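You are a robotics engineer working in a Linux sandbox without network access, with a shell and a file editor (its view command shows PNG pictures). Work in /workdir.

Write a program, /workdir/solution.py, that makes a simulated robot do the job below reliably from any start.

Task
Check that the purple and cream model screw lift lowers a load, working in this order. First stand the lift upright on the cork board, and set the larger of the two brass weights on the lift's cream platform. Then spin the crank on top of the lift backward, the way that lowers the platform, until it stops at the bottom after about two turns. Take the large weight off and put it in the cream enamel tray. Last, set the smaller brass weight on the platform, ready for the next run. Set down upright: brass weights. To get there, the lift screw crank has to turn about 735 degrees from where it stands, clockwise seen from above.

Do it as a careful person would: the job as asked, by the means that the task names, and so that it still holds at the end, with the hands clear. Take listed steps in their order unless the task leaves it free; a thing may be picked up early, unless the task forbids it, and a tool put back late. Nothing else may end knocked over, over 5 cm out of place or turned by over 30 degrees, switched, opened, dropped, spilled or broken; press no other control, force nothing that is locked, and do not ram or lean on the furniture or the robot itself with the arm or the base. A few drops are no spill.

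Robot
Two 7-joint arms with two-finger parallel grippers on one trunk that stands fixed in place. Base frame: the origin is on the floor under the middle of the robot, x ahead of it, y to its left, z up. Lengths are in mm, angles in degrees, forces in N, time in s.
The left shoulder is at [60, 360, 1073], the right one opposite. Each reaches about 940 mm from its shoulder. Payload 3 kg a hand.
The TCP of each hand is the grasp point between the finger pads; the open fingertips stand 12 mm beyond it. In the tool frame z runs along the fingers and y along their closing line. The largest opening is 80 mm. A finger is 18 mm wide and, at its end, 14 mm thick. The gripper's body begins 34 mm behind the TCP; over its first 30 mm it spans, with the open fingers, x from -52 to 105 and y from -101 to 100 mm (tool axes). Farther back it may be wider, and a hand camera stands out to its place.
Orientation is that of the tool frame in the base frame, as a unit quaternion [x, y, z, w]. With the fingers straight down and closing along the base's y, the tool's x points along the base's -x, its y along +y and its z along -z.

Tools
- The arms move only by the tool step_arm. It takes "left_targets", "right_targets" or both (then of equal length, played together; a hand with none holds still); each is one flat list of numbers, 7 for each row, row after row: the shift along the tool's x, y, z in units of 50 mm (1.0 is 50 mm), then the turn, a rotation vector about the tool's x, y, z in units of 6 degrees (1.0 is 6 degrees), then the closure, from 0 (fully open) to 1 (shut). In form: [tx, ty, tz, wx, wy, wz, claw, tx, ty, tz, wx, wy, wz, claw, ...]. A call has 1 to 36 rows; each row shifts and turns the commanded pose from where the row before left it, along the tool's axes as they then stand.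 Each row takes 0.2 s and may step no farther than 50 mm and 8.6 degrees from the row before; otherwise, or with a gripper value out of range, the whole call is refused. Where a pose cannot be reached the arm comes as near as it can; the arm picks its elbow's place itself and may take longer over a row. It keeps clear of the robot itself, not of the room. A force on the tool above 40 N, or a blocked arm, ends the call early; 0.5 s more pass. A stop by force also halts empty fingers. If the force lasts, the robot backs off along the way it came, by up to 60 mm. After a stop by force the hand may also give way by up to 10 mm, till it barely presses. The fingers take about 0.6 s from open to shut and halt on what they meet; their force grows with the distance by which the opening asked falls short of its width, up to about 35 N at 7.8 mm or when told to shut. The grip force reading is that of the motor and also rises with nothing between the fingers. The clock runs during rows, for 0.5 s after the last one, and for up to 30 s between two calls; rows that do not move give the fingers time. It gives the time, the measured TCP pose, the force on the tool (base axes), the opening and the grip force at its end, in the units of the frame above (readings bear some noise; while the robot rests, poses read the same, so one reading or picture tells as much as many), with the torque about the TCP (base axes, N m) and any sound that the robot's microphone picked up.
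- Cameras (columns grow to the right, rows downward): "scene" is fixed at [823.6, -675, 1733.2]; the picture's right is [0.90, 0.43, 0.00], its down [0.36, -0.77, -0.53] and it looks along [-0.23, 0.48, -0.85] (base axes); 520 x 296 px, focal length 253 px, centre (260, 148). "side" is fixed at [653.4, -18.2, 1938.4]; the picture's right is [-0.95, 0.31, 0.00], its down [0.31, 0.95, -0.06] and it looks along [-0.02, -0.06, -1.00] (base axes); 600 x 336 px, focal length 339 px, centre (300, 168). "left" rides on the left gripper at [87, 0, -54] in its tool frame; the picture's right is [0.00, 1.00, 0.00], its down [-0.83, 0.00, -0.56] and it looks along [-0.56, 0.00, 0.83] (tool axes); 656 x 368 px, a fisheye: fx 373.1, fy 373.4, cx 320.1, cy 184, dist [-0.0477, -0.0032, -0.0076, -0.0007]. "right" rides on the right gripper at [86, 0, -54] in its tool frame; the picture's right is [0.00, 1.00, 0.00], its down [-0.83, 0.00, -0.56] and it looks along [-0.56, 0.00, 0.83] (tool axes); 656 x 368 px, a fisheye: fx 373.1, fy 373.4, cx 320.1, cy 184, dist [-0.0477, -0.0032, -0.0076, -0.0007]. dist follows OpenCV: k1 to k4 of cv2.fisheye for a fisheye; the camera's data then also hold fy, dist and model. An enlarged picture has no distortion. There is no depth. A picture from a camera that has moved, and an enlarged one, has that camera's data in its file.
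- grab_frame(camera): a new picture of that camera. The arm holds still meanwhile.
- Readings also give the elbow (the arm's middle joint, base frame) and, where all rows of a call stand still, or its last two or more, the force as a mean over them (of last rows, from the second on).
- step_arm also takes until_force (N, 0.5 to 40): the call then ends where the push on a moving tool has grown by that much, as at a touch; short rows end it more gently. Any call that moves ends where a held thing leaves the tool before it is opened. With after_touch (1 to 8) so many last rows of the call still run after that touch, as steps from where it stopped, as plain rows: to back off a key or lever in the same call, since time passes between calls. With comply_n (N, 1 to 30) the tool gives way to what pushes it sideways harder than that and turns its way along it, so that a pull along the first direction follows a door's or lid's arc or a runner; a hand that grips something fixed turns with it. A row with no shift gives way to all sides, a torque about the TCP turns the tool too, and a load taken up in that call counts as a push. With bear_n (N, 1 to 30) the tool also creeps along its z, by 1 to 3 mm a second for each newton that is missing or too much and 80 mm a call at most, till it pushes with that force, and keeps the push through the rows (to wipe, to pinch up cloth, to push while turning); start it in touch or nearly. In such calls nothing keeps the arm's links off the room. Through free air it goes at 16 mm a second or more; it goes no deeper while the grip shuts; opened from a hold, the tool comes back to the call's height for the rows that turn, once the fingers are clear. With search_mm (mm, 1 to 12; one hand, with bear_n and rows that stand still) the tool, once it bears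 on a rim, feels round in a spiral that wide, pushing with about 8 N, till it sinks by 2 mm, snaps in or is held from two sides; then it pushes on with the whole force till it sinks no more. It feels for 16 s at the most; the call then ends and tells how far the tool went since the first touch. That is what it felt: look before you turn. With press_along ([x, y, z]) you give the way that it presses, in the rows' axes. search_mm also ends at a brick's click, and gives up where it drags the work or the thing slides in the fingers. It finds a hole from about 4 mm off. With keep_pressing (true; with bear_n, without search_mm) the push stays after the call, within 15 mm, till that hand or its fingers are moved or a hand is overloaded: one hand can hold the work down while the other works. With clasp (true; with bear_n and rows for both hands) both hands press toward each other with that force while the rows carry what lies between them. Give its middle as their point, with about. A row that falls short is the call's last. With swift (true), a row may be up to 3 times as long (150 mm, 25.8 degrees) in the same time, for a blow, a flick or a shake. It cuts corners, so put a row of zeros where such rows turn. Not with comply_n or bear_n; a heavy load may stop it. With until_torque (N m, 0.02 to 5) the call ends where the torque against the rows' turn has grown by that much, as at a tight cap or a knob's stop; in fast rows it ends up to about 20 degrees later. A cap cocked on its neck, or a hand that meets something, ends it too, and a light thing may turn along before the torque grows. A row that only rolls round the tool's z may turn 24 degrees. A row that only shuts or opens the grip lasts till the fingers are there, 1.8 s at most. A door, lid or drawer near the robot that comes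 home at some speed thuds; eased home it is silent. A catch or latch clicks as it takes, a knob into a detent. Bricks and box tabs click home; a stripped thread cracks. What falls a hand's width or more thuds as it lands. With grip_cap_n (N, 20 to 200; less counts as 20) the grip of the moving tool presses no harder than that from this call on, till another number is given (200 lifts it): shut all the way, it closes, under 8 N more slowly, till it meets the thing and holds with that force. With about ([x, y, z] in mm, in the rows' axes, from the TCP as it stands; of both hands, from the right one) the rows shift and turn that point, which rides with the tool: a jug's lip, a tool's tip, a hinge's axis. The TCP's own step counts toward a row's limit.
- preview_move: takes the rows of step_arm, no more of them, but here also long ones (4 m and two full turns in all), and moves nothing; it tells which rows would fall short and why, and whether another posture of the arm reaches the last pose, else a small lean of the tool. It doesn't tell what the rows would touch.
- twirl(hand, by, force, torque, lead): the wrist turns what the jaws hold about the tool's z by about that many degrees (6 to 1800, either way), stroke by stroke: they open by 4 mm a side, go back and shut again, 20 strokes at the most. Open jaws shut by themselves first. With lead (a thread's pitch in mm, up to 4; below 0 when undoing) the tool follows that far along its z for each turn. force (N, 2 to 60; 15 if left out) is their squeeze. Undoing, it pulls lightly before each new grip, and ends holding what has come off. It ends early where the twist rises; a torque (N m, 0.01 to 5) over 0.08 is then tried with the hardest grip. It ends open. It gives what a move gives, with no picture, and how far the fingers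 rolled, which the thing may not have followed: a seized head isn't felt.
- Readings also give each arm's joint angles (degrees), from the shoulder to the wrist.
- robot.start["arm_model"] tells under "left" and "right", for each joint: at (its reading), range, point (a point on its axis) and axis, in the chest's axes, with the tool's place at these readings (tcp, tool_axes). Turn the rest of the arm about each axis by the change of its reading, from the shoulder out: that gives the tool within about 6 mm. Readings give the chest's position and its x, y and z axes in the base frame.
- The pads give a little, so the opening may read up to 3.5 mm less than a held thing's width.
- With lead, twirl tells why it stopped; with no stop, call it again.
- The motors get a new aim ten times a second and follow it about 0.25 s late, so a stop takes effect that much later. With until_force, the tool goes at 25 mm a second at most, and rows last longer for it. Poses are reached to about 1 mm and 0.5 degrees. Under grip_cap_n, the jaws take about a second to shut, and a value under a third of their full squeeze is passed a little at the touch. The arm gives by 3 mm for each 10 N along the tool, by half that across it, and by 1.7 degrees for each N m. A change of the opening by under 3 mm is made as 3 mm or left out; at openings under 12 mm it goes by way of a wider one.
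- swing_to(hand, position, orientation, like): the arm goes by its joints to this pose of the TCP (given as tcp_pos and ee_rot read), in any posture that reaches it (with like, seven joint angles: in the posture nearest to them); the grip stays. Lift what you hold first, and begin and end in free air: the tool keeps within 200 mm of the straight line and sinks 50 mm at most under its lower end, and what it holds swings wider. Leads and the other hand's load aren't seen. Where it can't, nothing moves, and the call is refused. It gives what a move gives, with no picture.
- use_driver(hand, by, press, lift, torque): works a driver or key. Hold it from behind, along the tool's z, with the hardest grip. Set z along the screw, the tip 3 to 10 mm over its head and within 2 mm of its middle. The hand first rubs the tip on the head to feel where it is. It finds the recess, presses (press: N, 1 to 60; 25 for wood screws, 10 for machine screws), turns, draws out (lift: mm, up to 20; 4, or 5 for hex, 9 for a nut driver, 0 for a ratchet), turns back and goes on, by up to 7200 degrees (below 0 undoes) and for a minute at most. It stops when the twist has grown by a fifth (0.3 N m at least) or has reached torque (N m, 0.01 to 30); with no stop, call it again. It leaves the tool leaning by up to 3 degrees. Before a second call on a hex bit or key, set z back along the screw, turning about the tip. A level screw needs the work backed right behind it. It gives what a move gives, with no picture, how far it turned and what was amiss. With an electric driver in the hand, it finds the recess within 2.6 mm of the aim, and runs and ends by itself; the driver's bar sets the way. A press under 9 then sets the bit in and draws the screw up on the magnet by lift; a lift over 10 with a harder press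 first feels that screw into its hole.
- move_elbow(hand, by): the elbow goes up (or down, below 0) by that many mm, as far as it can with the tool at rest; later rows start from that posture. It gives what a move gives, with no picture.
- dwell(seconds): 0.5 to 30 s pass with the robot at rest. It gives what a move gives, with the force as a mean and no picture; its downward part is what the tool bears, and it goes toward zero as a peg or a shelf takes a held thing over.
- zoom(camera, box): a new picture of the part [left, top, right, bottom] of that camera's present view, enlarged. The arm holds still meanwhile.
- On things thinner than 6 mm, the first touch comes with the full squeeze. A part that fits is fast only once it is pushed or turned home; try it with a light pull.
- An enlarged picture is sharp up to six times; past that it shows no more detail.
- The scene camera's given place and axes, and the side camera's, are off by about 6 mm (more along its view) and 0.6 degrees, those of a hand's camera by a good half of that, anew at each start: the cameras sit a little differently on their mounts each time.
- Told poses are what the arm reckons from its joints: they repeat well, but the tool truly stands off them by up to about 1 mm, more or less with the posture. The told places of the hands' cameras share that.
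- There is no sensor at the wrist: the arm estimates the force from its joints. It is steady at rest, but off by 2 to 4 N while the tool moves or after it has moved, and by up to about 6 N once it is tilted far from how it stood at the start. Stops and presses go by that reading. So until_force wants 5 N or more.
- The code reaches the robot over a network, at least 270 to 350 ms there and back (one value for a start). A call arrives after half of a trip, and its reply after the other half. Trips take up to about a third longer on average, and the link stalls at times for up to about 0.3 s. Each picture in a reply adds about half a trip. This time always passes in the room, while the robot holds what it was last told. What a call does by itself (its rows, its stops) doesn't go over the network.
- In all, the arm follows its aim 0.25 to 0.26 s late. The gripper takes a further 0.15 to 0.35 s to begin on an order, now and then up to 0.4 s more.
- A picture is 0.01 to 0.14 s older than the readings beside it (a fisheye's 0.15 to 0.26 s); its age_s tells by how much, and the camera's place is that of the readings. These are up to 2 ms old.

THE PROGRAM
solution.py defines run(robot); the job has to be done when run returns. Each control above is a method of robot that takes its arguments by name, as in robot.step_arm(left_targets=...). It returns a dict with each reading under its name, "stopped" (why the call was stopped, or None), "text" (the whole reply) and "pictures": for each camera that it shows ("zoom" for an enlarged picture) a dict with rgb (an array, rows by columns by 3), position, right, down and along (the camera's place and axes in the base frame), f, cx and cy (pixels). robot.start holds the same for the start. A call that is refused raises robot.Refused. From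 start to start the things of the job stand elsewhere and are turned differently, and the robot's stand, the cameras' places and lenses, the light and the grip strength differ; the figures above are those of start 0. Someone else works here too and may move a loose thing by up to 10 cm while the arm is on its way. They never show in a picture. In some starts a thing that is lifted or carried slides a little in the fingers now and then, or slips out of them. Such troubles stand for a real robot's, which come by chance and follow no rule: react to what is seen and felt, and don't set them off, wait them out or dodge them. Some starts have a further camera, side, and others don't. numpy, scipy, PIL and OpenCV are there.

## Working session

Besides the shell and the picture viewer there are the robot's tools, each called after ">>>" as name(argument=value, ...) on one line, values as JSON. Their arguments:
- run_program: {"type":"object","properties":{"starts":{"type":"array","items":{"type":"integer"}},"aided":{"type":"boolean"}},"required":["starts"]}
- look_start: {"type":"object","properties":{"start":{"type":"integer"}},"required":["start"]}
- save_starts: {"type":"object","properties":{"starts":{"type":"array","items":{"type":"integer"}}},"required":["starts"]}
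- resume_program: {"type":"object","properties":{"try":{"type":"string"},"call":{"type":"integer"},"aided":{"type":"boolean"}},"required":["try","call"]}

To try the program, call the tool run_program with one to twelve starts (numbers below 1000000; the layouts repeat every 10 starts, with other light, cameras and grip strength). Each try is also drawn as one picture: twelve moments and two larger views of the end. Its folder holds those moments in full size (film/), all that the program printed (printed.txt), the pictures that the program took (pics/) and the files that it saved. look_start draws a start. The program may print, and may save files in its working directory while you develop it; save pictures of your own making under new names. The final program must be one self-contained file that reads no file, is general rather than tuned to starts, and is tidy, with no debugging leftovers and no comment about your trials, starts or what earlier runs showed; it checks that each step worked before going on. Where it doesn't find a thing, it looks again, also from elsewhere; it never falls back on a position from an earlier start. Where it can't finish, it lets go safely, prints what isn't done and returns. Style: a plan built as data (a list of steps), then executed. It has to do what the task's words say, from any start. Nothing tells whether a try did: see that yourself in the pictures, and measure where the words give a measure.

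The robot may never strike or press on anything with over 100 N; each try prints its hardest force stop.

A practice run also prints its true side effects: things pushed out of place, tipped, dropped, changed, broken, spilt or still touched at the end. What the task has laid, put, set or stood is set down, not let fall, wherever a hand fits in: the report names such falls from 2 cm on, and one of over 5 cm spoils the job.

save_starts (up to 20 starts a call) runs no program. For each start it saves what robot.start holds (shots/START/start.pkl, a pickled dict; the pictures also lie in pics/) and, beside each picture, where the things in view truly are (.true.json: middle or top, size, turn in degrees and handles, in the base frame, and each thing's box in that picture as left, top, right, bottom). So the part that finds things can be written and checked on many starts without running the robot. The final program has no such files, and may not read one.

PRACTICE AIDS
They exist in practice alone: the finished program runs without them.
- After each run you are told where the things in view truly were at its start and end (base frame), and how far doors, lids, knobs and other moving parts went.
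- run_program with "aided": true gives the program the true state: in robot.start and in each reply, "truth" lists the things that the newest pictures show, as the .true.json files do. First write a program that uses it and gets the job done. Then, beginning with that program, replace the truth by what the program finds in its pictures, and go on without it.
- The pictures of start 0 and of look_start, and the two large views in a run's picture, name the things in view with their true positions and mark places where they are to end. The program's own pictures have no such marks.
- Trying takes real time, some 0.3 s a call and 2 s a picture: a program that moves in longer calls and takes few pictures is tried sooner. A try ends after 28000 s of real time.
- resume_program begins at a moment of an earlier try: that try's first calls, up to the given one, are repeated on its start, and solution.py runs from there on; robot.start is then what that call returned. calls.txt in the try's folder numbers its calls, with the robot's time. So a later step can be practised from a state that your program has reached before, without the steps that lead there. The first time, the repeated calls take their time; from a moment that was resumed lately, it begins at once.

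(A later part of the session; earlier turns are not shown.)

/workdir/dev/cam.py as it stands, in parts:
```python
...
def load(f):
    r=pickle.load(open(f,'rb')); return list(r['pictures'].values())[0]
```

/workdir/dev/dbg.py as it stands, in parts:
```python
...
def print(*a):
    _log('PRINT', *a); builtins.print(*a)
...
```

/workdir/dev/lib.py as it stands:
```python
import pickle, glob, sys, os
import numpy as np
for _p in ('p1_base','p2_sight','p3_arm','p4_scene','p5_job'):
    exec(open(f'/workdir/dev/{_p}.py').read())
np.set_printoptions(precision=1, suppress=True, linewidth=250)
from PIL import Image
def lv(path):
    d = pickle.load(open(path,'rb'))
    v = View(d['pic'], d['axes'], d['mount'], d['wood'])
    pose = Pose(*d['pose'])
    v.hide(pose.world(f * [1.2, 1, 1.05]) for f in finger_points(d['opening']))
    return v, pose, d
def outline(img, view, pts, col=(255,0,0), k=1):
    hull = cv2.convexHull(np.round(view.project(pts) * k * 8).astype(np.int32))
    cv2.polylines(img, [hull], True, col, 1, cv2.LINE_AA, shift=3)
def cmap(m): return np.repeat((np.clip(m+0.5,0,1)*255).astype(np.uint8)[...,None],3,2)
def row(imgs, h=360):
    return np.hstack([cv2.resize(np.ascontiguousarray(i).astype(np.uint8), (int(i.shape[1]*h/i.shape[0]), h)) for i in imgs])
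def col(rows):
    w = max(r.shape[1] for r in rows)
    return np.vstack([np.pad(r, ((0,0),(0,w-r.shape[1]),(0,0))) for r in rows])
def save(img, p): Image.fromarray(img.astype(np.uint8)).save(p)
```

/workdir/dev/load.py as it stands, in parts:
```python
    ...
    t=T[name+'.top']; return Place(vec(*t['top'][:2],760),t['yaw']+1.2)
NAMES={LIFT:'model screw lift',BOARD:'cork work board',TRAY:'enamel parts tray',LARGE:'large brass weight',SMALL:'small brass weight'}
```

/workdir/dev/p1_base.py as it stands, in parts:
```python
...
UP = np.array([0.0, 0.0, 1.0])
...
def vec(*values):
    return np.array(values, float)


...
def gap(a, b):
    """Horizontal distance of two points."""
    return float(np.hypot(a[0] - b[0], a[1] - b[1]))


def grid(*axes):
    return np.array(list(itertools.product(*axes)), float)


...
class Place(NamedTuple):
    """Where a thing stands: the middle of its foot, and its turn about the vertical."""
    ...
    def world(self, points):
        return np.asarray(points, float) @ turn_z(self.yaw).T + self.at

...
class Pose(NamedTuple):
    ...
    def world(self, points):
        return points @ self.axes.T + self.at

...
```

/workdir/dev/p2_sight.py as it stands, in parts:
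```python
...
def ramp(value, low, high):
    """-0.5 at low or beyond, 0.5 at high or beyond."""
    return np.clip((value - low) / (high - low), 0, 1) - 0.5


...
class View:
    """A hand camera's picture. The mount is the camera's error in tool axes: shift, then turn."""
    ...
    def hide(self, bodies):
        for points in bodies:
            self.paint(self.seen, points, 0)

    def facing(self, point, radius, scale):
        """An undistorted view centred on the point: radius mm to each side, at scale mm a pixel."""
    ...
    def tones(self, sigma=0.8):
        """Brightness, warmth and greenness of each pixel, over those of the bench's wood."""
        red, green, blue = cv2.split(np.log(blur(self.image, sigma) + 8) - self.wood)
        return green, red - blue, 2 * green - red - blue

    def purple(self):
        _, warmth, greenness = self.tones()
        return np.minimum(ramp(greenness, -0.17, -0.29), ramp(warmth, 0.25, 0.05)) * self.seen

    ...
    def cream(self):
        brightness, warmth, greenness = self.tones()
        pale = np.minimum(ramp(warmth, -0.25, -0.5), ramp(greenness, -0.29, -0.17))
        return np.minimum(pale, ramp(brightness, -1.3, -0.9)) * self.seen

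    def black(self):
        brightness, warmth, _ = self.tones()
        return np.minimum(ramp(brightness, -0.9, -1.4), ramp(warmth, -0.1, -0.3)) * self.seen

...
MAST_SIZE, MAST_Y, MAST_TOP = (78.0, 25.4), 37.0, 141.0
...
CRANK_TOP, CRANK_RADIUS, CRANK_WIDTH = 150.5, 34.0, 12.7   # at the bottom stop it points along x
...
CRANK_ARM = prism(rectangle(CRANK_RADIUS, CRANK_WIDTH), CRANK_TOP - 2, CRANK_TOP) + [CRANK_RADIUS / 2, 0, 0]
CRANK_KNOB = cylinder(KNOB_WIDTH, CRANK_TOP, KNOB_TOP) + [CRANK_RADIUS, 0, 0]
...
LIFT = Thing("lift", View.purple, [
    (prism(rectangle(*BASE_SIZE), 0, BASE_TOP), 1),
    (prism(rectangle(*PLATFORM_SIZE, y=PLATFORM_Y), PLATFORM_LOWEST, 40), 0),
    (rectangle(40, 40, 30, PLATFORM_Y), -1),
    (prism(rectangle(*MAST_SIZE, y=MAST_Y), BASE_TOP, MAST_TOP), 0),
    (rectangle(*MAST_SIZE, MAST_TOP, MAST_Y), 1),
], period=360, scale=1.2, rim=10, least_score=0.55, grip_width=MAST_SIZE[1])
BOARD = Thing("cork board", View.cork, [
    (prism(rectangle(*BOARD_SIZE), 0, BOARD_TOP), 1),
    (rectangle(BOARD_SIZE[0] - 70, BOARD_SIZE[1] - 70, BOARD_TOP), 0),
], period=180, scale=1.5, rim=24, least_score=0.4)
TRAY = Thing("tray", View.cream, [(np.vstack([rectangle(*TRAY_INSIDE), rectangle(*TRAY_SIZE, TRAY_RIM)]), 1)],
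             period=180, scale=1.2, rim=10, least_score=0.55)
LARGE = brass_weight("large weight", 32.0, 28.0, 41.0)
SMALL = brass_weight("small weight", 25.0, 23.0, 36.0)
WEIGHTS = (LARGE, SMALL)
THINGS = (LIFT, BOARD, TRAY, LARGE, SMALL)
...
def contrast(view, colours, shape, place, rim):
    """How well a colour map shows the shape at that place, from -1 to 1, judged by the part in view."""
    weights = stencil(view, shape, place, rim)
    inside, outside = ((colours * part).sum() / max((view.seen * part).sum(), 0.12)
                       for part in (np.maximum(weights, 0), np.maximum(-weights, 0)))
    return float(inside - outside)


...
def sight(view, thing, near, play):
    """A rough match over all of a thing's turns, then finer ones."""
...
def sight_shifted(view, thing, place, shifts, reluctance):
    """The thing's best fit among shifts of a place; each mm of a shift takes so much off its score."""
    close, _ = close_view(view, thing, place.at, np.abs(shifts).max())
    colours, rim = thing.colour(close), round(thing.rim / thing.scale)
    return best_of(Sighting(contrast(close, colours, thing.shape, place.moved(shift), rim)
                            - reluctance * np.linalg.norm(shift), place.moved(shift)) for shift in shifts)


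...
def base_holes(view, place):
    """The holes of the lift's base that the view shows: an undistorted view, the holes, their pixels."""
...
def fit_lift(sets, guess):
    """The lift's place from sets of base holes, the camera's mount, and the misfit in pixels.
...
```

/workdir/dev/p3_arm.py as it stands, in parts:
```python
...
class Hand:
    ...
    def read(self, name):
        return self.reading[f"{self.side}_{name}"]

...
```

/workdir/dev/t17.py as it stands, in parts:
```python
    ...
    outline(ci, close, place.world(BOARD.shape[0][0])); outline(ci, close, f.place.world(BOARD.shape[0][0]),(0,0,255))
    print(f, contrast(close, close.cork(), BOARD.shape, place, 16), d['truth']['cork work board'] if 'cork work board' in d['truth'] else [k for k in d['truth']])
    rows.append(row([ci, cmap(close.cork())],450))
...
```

View /workdir/runs/007_start14/film.png

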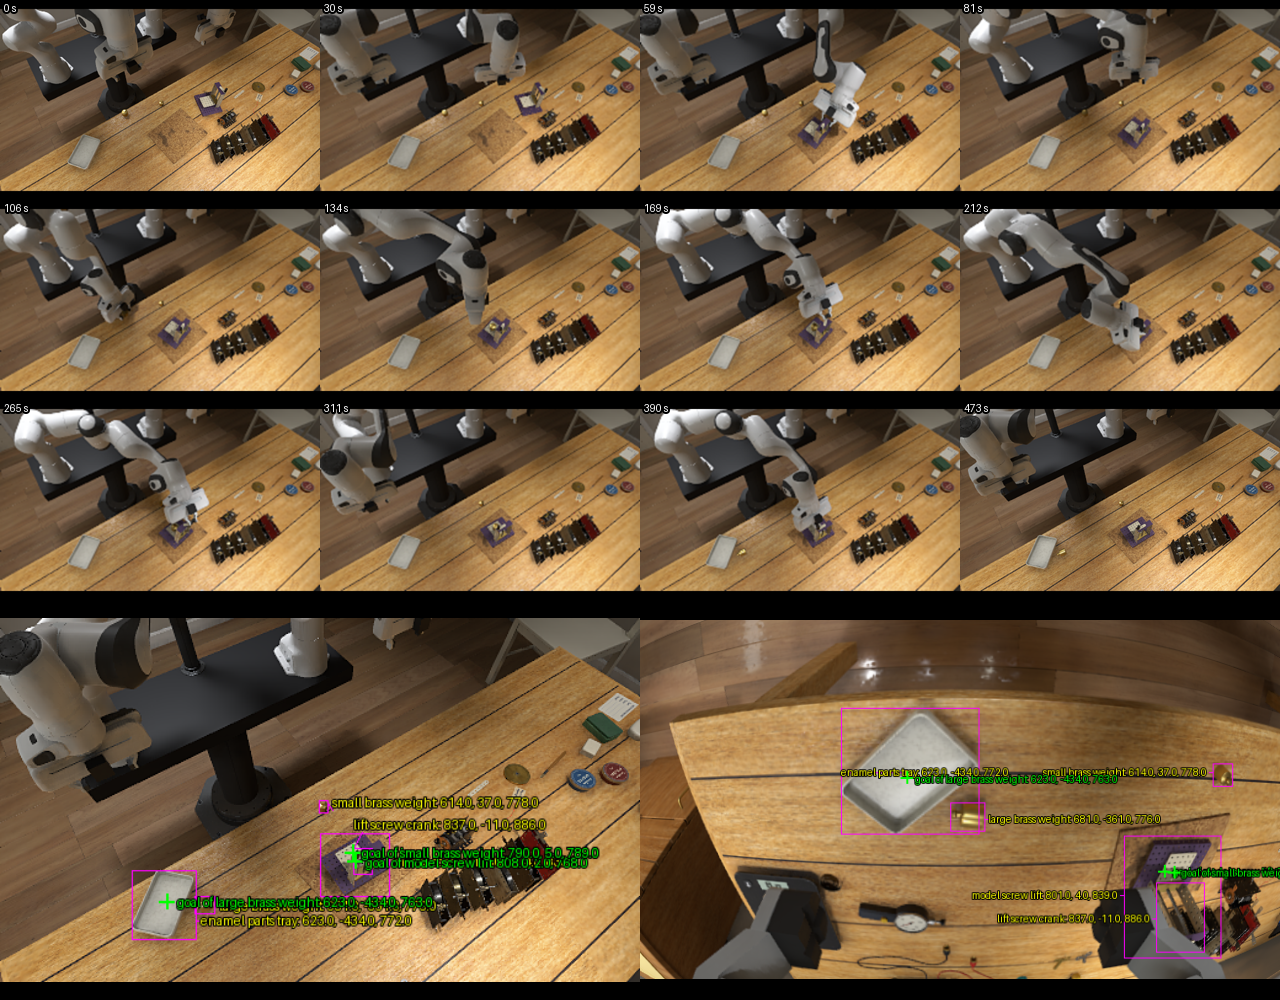

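```bash
cd /workdir; for r in runs/007_start*; do echo -n "$r z: "; grep -h "find  \(right\|left\) lift" $r/log.txt | sed 's/.*find  \(.\).*\[\(.*\)\].*/\1 \2/' | awk '{printf "%s%s ", $1, $4}'; echo; done; cat > dev/t19.py <<'EOF'
exec(open('/workdir/dev/lib.py').read())
import re
rows=[]
for run in sorted(glob.glob('runs/007_start*')):
    errs=[]
    for m in re.finditer(r'\[ *(\d+) .*crank_travel -> (\S+)', open(run+'/log.txt').read()):
        n=int(m[1]); v,pose,d=lv(f'{run}/c{n:03d}.pkl'); e=float(m[2])-d['truth']['lift screw crank']['now']; errs.append(round(e))
        if abs(e)>6:
            t=d['truth']['model screw lift']; lift=Place(vec(*t['centre'][:2],t['foot_top_z'][0]),t['yaw'])
            lift=fit_lift([base_holes(v,sight(v,LIFT,lift.at,30).place)],lift)[0]
            pivot = lift.world([0, MAST_Y, 0]); close = v.facing(pivot + (CRANK_TOP + 10) * UP, 65, 0.5)
            ci=close.image.astype(np.uint8).copy()
            for a,c in ((d['truth']['lift screw crank']['now'],(0,255,0)),(float(m[2]),(255,0,0))):
                for part in (CRANK_ARM,CRANK_KNOB): outline(ci,close,Place(pivot,lift.yaw+a).world(part),c)
            rows.append(row([v.image,ci,cmap(close.cream()),cmap(close.black())],300))
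    print(run[-7:],errs)
save(col(rows),'tmp/a.png')
EOF
python dev/t19.py
```

```text
runs/007_start12 z: l760.2 l760.6 l768.9 r764.1 r764.8 r764.4 r764.4 r764.5 r764.8 r764.4 r765.1 r764.5 r764.4 r764.4 
runs/007_start13 z: l759.5 l767.3 r767.8 r767.7 r768.1 r767.3 r767.7 r767.6 r767.2 r767.7 r767.9 r767.7 
runs/007_start14 z: l760.9 l769.3 r763.9 r764.5 r764.3 r764. r764.1 r763.6 r764.1 r763.9 
runs/007_start15 z: l761. l769.4 r766.2 r766. r766.2 r766.1 r766.4 r765.9 r766.4 r766.3 r766.4 r767.2 
runs/007_start16 z: l760.2 l768.8 r767.3 r767.4 r767.6 r767.4 r767.4 r767.2 r768. r767.5 r767.6 r767.7 
runs/007_start17 z: l761.1 l767.8 r769. r768.9 r768.7 r768.9 r768.8 r768.9 r768.5 r768.9 r768.8 r768.8 
runs/007_start18 z: l759.3 l767. r767.7 r767.8 r767.9 r767.9 r768. r767.1 r767.9 r767.9 r768.1 r767.5 r768.2 
runs/007_start20 z: l759.4 l767.9 r767.8 r768. r768. r767.6 r767.8 r767.3 r767.8 r767.6 r767.6 r767.8 
runs/007_start21 z: l759.4 l767.9 r767.3 r767.4 r767.3 r767.5 r767.6 r767.4 r767.5 r767.8 r767.8 r767.5 
runs/007_start9 z: l760.1 l768.3 r766.1 r766.3 r766.3 r766.3 r766.3 r766.4 r766.4 r766.5 r766.5 r766.3 r766.6 
start12 [1, 1, 1, 2, 1, 1, -2, 0, 1, 1, 1, 2, 1, 1]
start13 [2, 0, -1, 0, -1, -1, 0, 0, 0, 0, 0, 0]
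start14 [-2, 0, 1, 1, 1, -3, -106, 2, 1, 2]
start15 [2, -1, 0, 0, 0, -1, 0, 0, 0, 0, 0, 0]
start16 [0, 0, 1, 2, 2, -5, 1, 2, 2, 2, 2, 1]
start17 [0, -2, 0, -1, -1, 0, 0, -1, -1, 0, -1, 0]
start18 [1, -1, 1, 1, 1, -3, 0, 1, 1, 2, 2, 2, 2]
start20 [0, 0, 2, 1, 1, -1, -1, 2, 2, 2, 2, 2]
start21 [2, 1, 0, 0, 0, -3, 2, 0, 0, 0, 0, 0]
_start9 [1, 0, 2, 1, 1, 2, -3, 0, 1, 2, 2, 1, 0]
```

View /workdir/tmp/a.png

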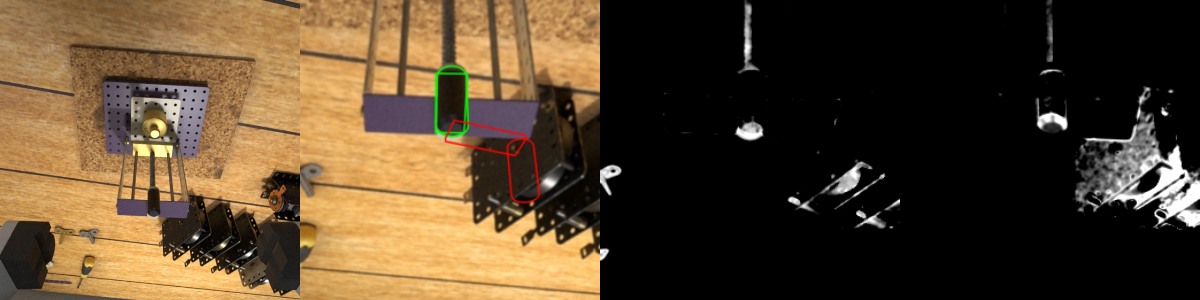

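```bash
cd /workdir; cat > dev/t20.py <<'EOF'
exec(open('/workdir/dev/lib.py').read())
import re
def collect(pattern):
    out=[]
    for run in sorted(glob.glob(pattern)):
        txt=open(run+'/log.txt').read()
        for m in re.finditer(r'\[ *(\d+) .*find  \w+ lift -> \(\[(.*)\] (\S+)\)', txt):
            v,pose,d=lv(f'{run}/c{int(m[1]):03d}.pkl')
            lift=Place(vec(*map(float,m[2].split())),float(m[3]))
            ms=[x for x in re.finditer(r'\[ *%s .*fit_lift -> \[.*?\) \[(.*?)\]'%m[1],txt)]
            v.mount=vec(*map(float,ms[-1][1].split()))
            out.append((run[-7:],int(m[1]),v,lift,d['truth']['lift screw crank']['now']))
    return out
if __name__=='__main__':
  data=collect('runs/00[67]_start*')
  def dark(v):
    b,w,g=v.tones(); return np.minimum(ramp(b,-0.9,-1.4), ramp(g,-0.29,-0.17))*v.seen
  def dark2(v):
    b,w,g=v.tones(); return np.minimum(ramp(b,-1.2,-1.7), ramp(g,-0.35,-0.2))*v.seen
  def dark3(v):
    b,w,g=v.tones(); return ramp(b,-1.0,-2.0)*v.seen
  res={}
  for name,n,v,lift,true in data:
    pivot = lift.world([0, MAST_Y, 0]); close = v.facing(pivot + (CRANK_TOP + 10) * UP, 65, 0.5)
    angles=true+np.arange(-180,180,6); cream=close.cream()
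    arm=np.array([contrast(close, cream, [(CRANK_ARM, 1), (CRANK_KNOB, 0)], Place(pivot,lift.yaw+a), 5) for a in angles])
    for k,f in dict(black=View.black,dark=dark,dark2=dark2,dark3=dark3).items():
        m=f(close); knob=np.array([contrast(close, m, [(CRANK_KNOB, 1)], Place(pivot,lift.yaw+a), 5) for a in angles])
        for w in (0.7,1.2):
            s=arm+w*knob; near=np.abs(angles-true)<15
            res.setdefault((k,w),[]).append((round(s[near].max()-s[~near].max(),2),name,n,round(true%360)))
  for k,r in res.items(): print(k,[(float(a),b,c,d) for a,b,c,d in sorted(r)[:5]])
EOF
python dev/t20.py
```

```text
('black', 0.7) [(0.05, 'start14', 124, 272), (0.17, '_start9', 136, 260), (0.22, 'start16', 119, 272), (0.23, 'start12', 129, 272), (0.24, 'start15', 136, 21)]
('black', 1.2) [(0.14, 'start14', 124, 272), (0.19, 'start16', 119, 272), (0.22, 'start20', 115, 253), (0.24, 'start12', 129, 272), (0.25, '_start9', 136, 260)]
('dark', 0.7) [(0.14, 'start15', 136, 21), (0.15, 'start18', 97, 129), (0.21, 'start15', 70, 15), (0.24, 'start14', 124, 272), (0.24, 'start15', 76, 15)]
('dark', 1.2) [(0.17, 'start18', 97, 129), (0.19, 'start15', 136, 21), (0.21, 'start15', 70, 15), (0.24, 'start16', 99, 148), (0.27, 'start15', 45, 16)]
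('dark2', 0.7) [(0.25, 'start14', 124, 272), (0.25, 'start21', 135, 22), (0.27, 'start15', 136, 21), (0.31, 'start15', 70, 15), (0.31, 'start15', 179, 0)]
('dark2', 1.2) [(0.32, 'start15', 208, 0), (0.33, 'start15', 179, 0), (0.33, 'start15', 183, 0), (0.33, 'start21', 135, 22), (0.34, 'start15', 136, 21)]
('dark3', 0.7) [(0.17, 'start15', 136, 21), (0.17, 'start21', 135, 22), (0.22, 'start14', 124, 272), (0.25, 'start15', 70, 15), (0.27, 'start21', 177, 0)]
('dark3', 1.2) [(0.18, 'start15', 136, 21), (0.2, 'start21', 135, 22), (0.26, 'start15', 70, 15), (0.28, 'start21', 177, 0), (0.3, 'start15', 76, 15)]
```

```bash
cd /workdir; for r in 007_start9 007_start12; do grep -B4 "no longer" runs/$r/log.txt | grep "TRUTH\|confirm\|PRINT" | cut -c1-150; done; cat > dev/t21.py <<'EOF'
exec(open('/workdir/dev/lib.py').read())
BY={t.name:t for t in THINGS}
TN={'lift':'model screw lift','large weight':'large brass weight','small weight':'small brass weight','tray':'enamel parts tray','cork board':'cork work board'}
def tp(d,name):
    T=d['truth']; name=TN[name]
    if name in T: t=T[name]; return Place(vec(*t['centre'][:2],t['foot_top_z'][0]),t['yaw'])
    t=T[name+'.top']; return Place(vec(*t['top'][:2],760),t['yaw']+1.2)
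if __name__=='__main__':
  shifts = grid(range(-24, 25, 6), range(-24, 25, 6), [0]); st={}
  for f in sorted(glob.glob(sys.argv[1]+'/x*.pkl')):
    x=pickle.load(open(f,'rb')); v,pose,d=lv(f.replace('/x','/c')); th=BY[x['thing']]; place=Place(*x['place'])
    if x['kind']=='confirm':
        if gap(tp(d,x['thing']).at,place.at)>8: continue
        r=sight_shifted(v,th,place,shifts,0.01); st.setdefault((th.name,'true'),[]).append((round(r.score,2),round(gap(r.place.at,place.at))))
    else:
        for dest in (LIFT,TRAY,BOARD):
            if dest is th or (dest is BOARD)!=(th is LIFT): continue
            p=tp(d,dest.name)
            if gap(p.at,place.at)<110:
                v.hide([place.world(part) for part,_ in th.shape])
                r=sight_shifted(v,dest,p,shifts,0.01); st.setdefault((dest.name,'dest',gap(p.at,place.at)>45),[]).append((round(r.score,2),round(gap(r.place.at,p.at))))
  for k,r in st.items(): print(k,len(r),'lowest',[(float(a),b) for a,b in sorted(r)[:6]],'shifts',sorted(b for a,b in r)[-5:])
EOF
python dev/t21.py 'runs/007_start*'
```

```text
[ 52  104.9]   confirm large weight 0.78 [0. 0. 0.]
[ 53  108.7]    TRUTH large brass weight [608.0, -285.0, 780.0] -> [619.0, -366.0, 780.0] -22.0 tilt 0
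[ 54  108.7]   confirm large weight 0.00 [0. 0. 0.]
[ 54  108.7] PRINT Setback in 'set the large weight on the platform': the large weight is no longer where it was
[ 19   39.4]   confirm lift 0.75 [ 0. -6.  0.]
[ 21   43.2]   confirm lift 0.48 [ 0. -6.  0.]
[ 21   43.2] PRINT Setback in 'stand the lift on the cork board': the lift is no longer where it was
[201  402.8]   confirm small weight 0.83 [0. 0. 0.]
[202  406.5]    TRUTH small brass weight [720.0, -83.0, 778.0] -> [638.0, -127.0, 778.0] -57.0 tilt 0
[203  406.5]   confirm small weight 0.01 [0. 0. 0.]
[203  406.5] PRINT Setback in 'set the small weight on the platform': the small weight is no longer where it was
('lift', 'true') 33 lowest [(0.46, 6), (0.48, 6), (0.52, 0), (0.56, 0), (0.62, 0), (0.66, 0)] shifts [0, 6, 6, 6, 12]
('cork board', 'dest', False) 20 lowest [(0.15, 0), (0.19, 0), (0.32, 0), (0.32, 0), (0.35, 0), (0.35, 0)] shifts [0, 0, 0, 0, 0]
('large weight', 'true') 64 lowest [(0.53, 0), (0.56, 0), (0.57, 0), (0.58, 0), (0.59, 0), (0.59, 0)] shifts [0, 0, 0, 6, 6]
('lift', 'dest', True) 20 lowest [(0.77, 8), (0.81, 6), (0.83, 6), (0.83, 6), (0.83, 6), (0.83, 6)] shifts [6, 6, 6, 6, 8]
('lift', 'dest', False) 30 lowest [(0.7, 0), (0.7, 0), (0.77, 0), (0.78, 6), (0.78, 6), (0.78, 6)] shifts [6, 6, 6, 6, 6]
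('tray', 'dest', False) 17 lowest [(0.67, 0), (0.67, 0), (0.69, 0), (0.69, 0), (0.69, 6), (0.69, 6)] shifts [0, 6, 6, 6, 6]
('small weight', 'true') 31 lowest [(0.73, 0), (0.73, 0), (0.73, 0), (0.75, 0), (0.76, 0), (0.78, 0)] shifts [0, 0, 0, 0, 6]
('tray', 'dest', True) 4 lowest [(0.2, 8), (0.53, 0), (0.6, 6), (0.69, 0)] shifts [0, 0, 6, 8]
```

```bash
cd /workdir; cat > dev/t22.py <<'EOF'
src=open('/workdir/dev/t21.py').read().split("if __name__")[0]; exec(src)
shifts = grid(range(-24, 25, 6), range(-24, 25, 6), [0]); out=[]
for f in sorted(glob.glob('runs/007_start*/x*.pkl')):
    x=pickle.load(open(f,'rb'))
    if x['kind']!='confirm' or x['thing']!='lift': continue
    v,pose,d=lv(f.replace('/x','/c')); place=Place(*x['place'])
    r=sight_shifted(v,LIFT,place,shifts,0.01)
    img=v.image.astype(np.uint8).copy()
    for part,val in LIFT.shape: outline(img, v, place.world(part))
    out.append((r.score,f,round(pose.tilt),row([img,cmap(v.purple())],230)))
out.sort(key=lambda o:o[0]); print([(round(float(o[0]),2),o[1][9:],o[2]) for o in out[:6]])
save(col([np.hstack([out[i][3],out[i+1][3]]) for i in (0,2,4)]),'tmp/a.png')
EOF
python dev/t22.py
```

```text
[(0.46, 'start12/x033.pkl', 42), (0.48, 'start12/x021.pkl', 42), (0.52, 'start9/x021.pkl', 43), (0.56, 'start18/x022.pkl', 42), (0.62, 'start14/x022.pkl', 42), (0.66, 'start13/x022.pkl', -21)]
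```

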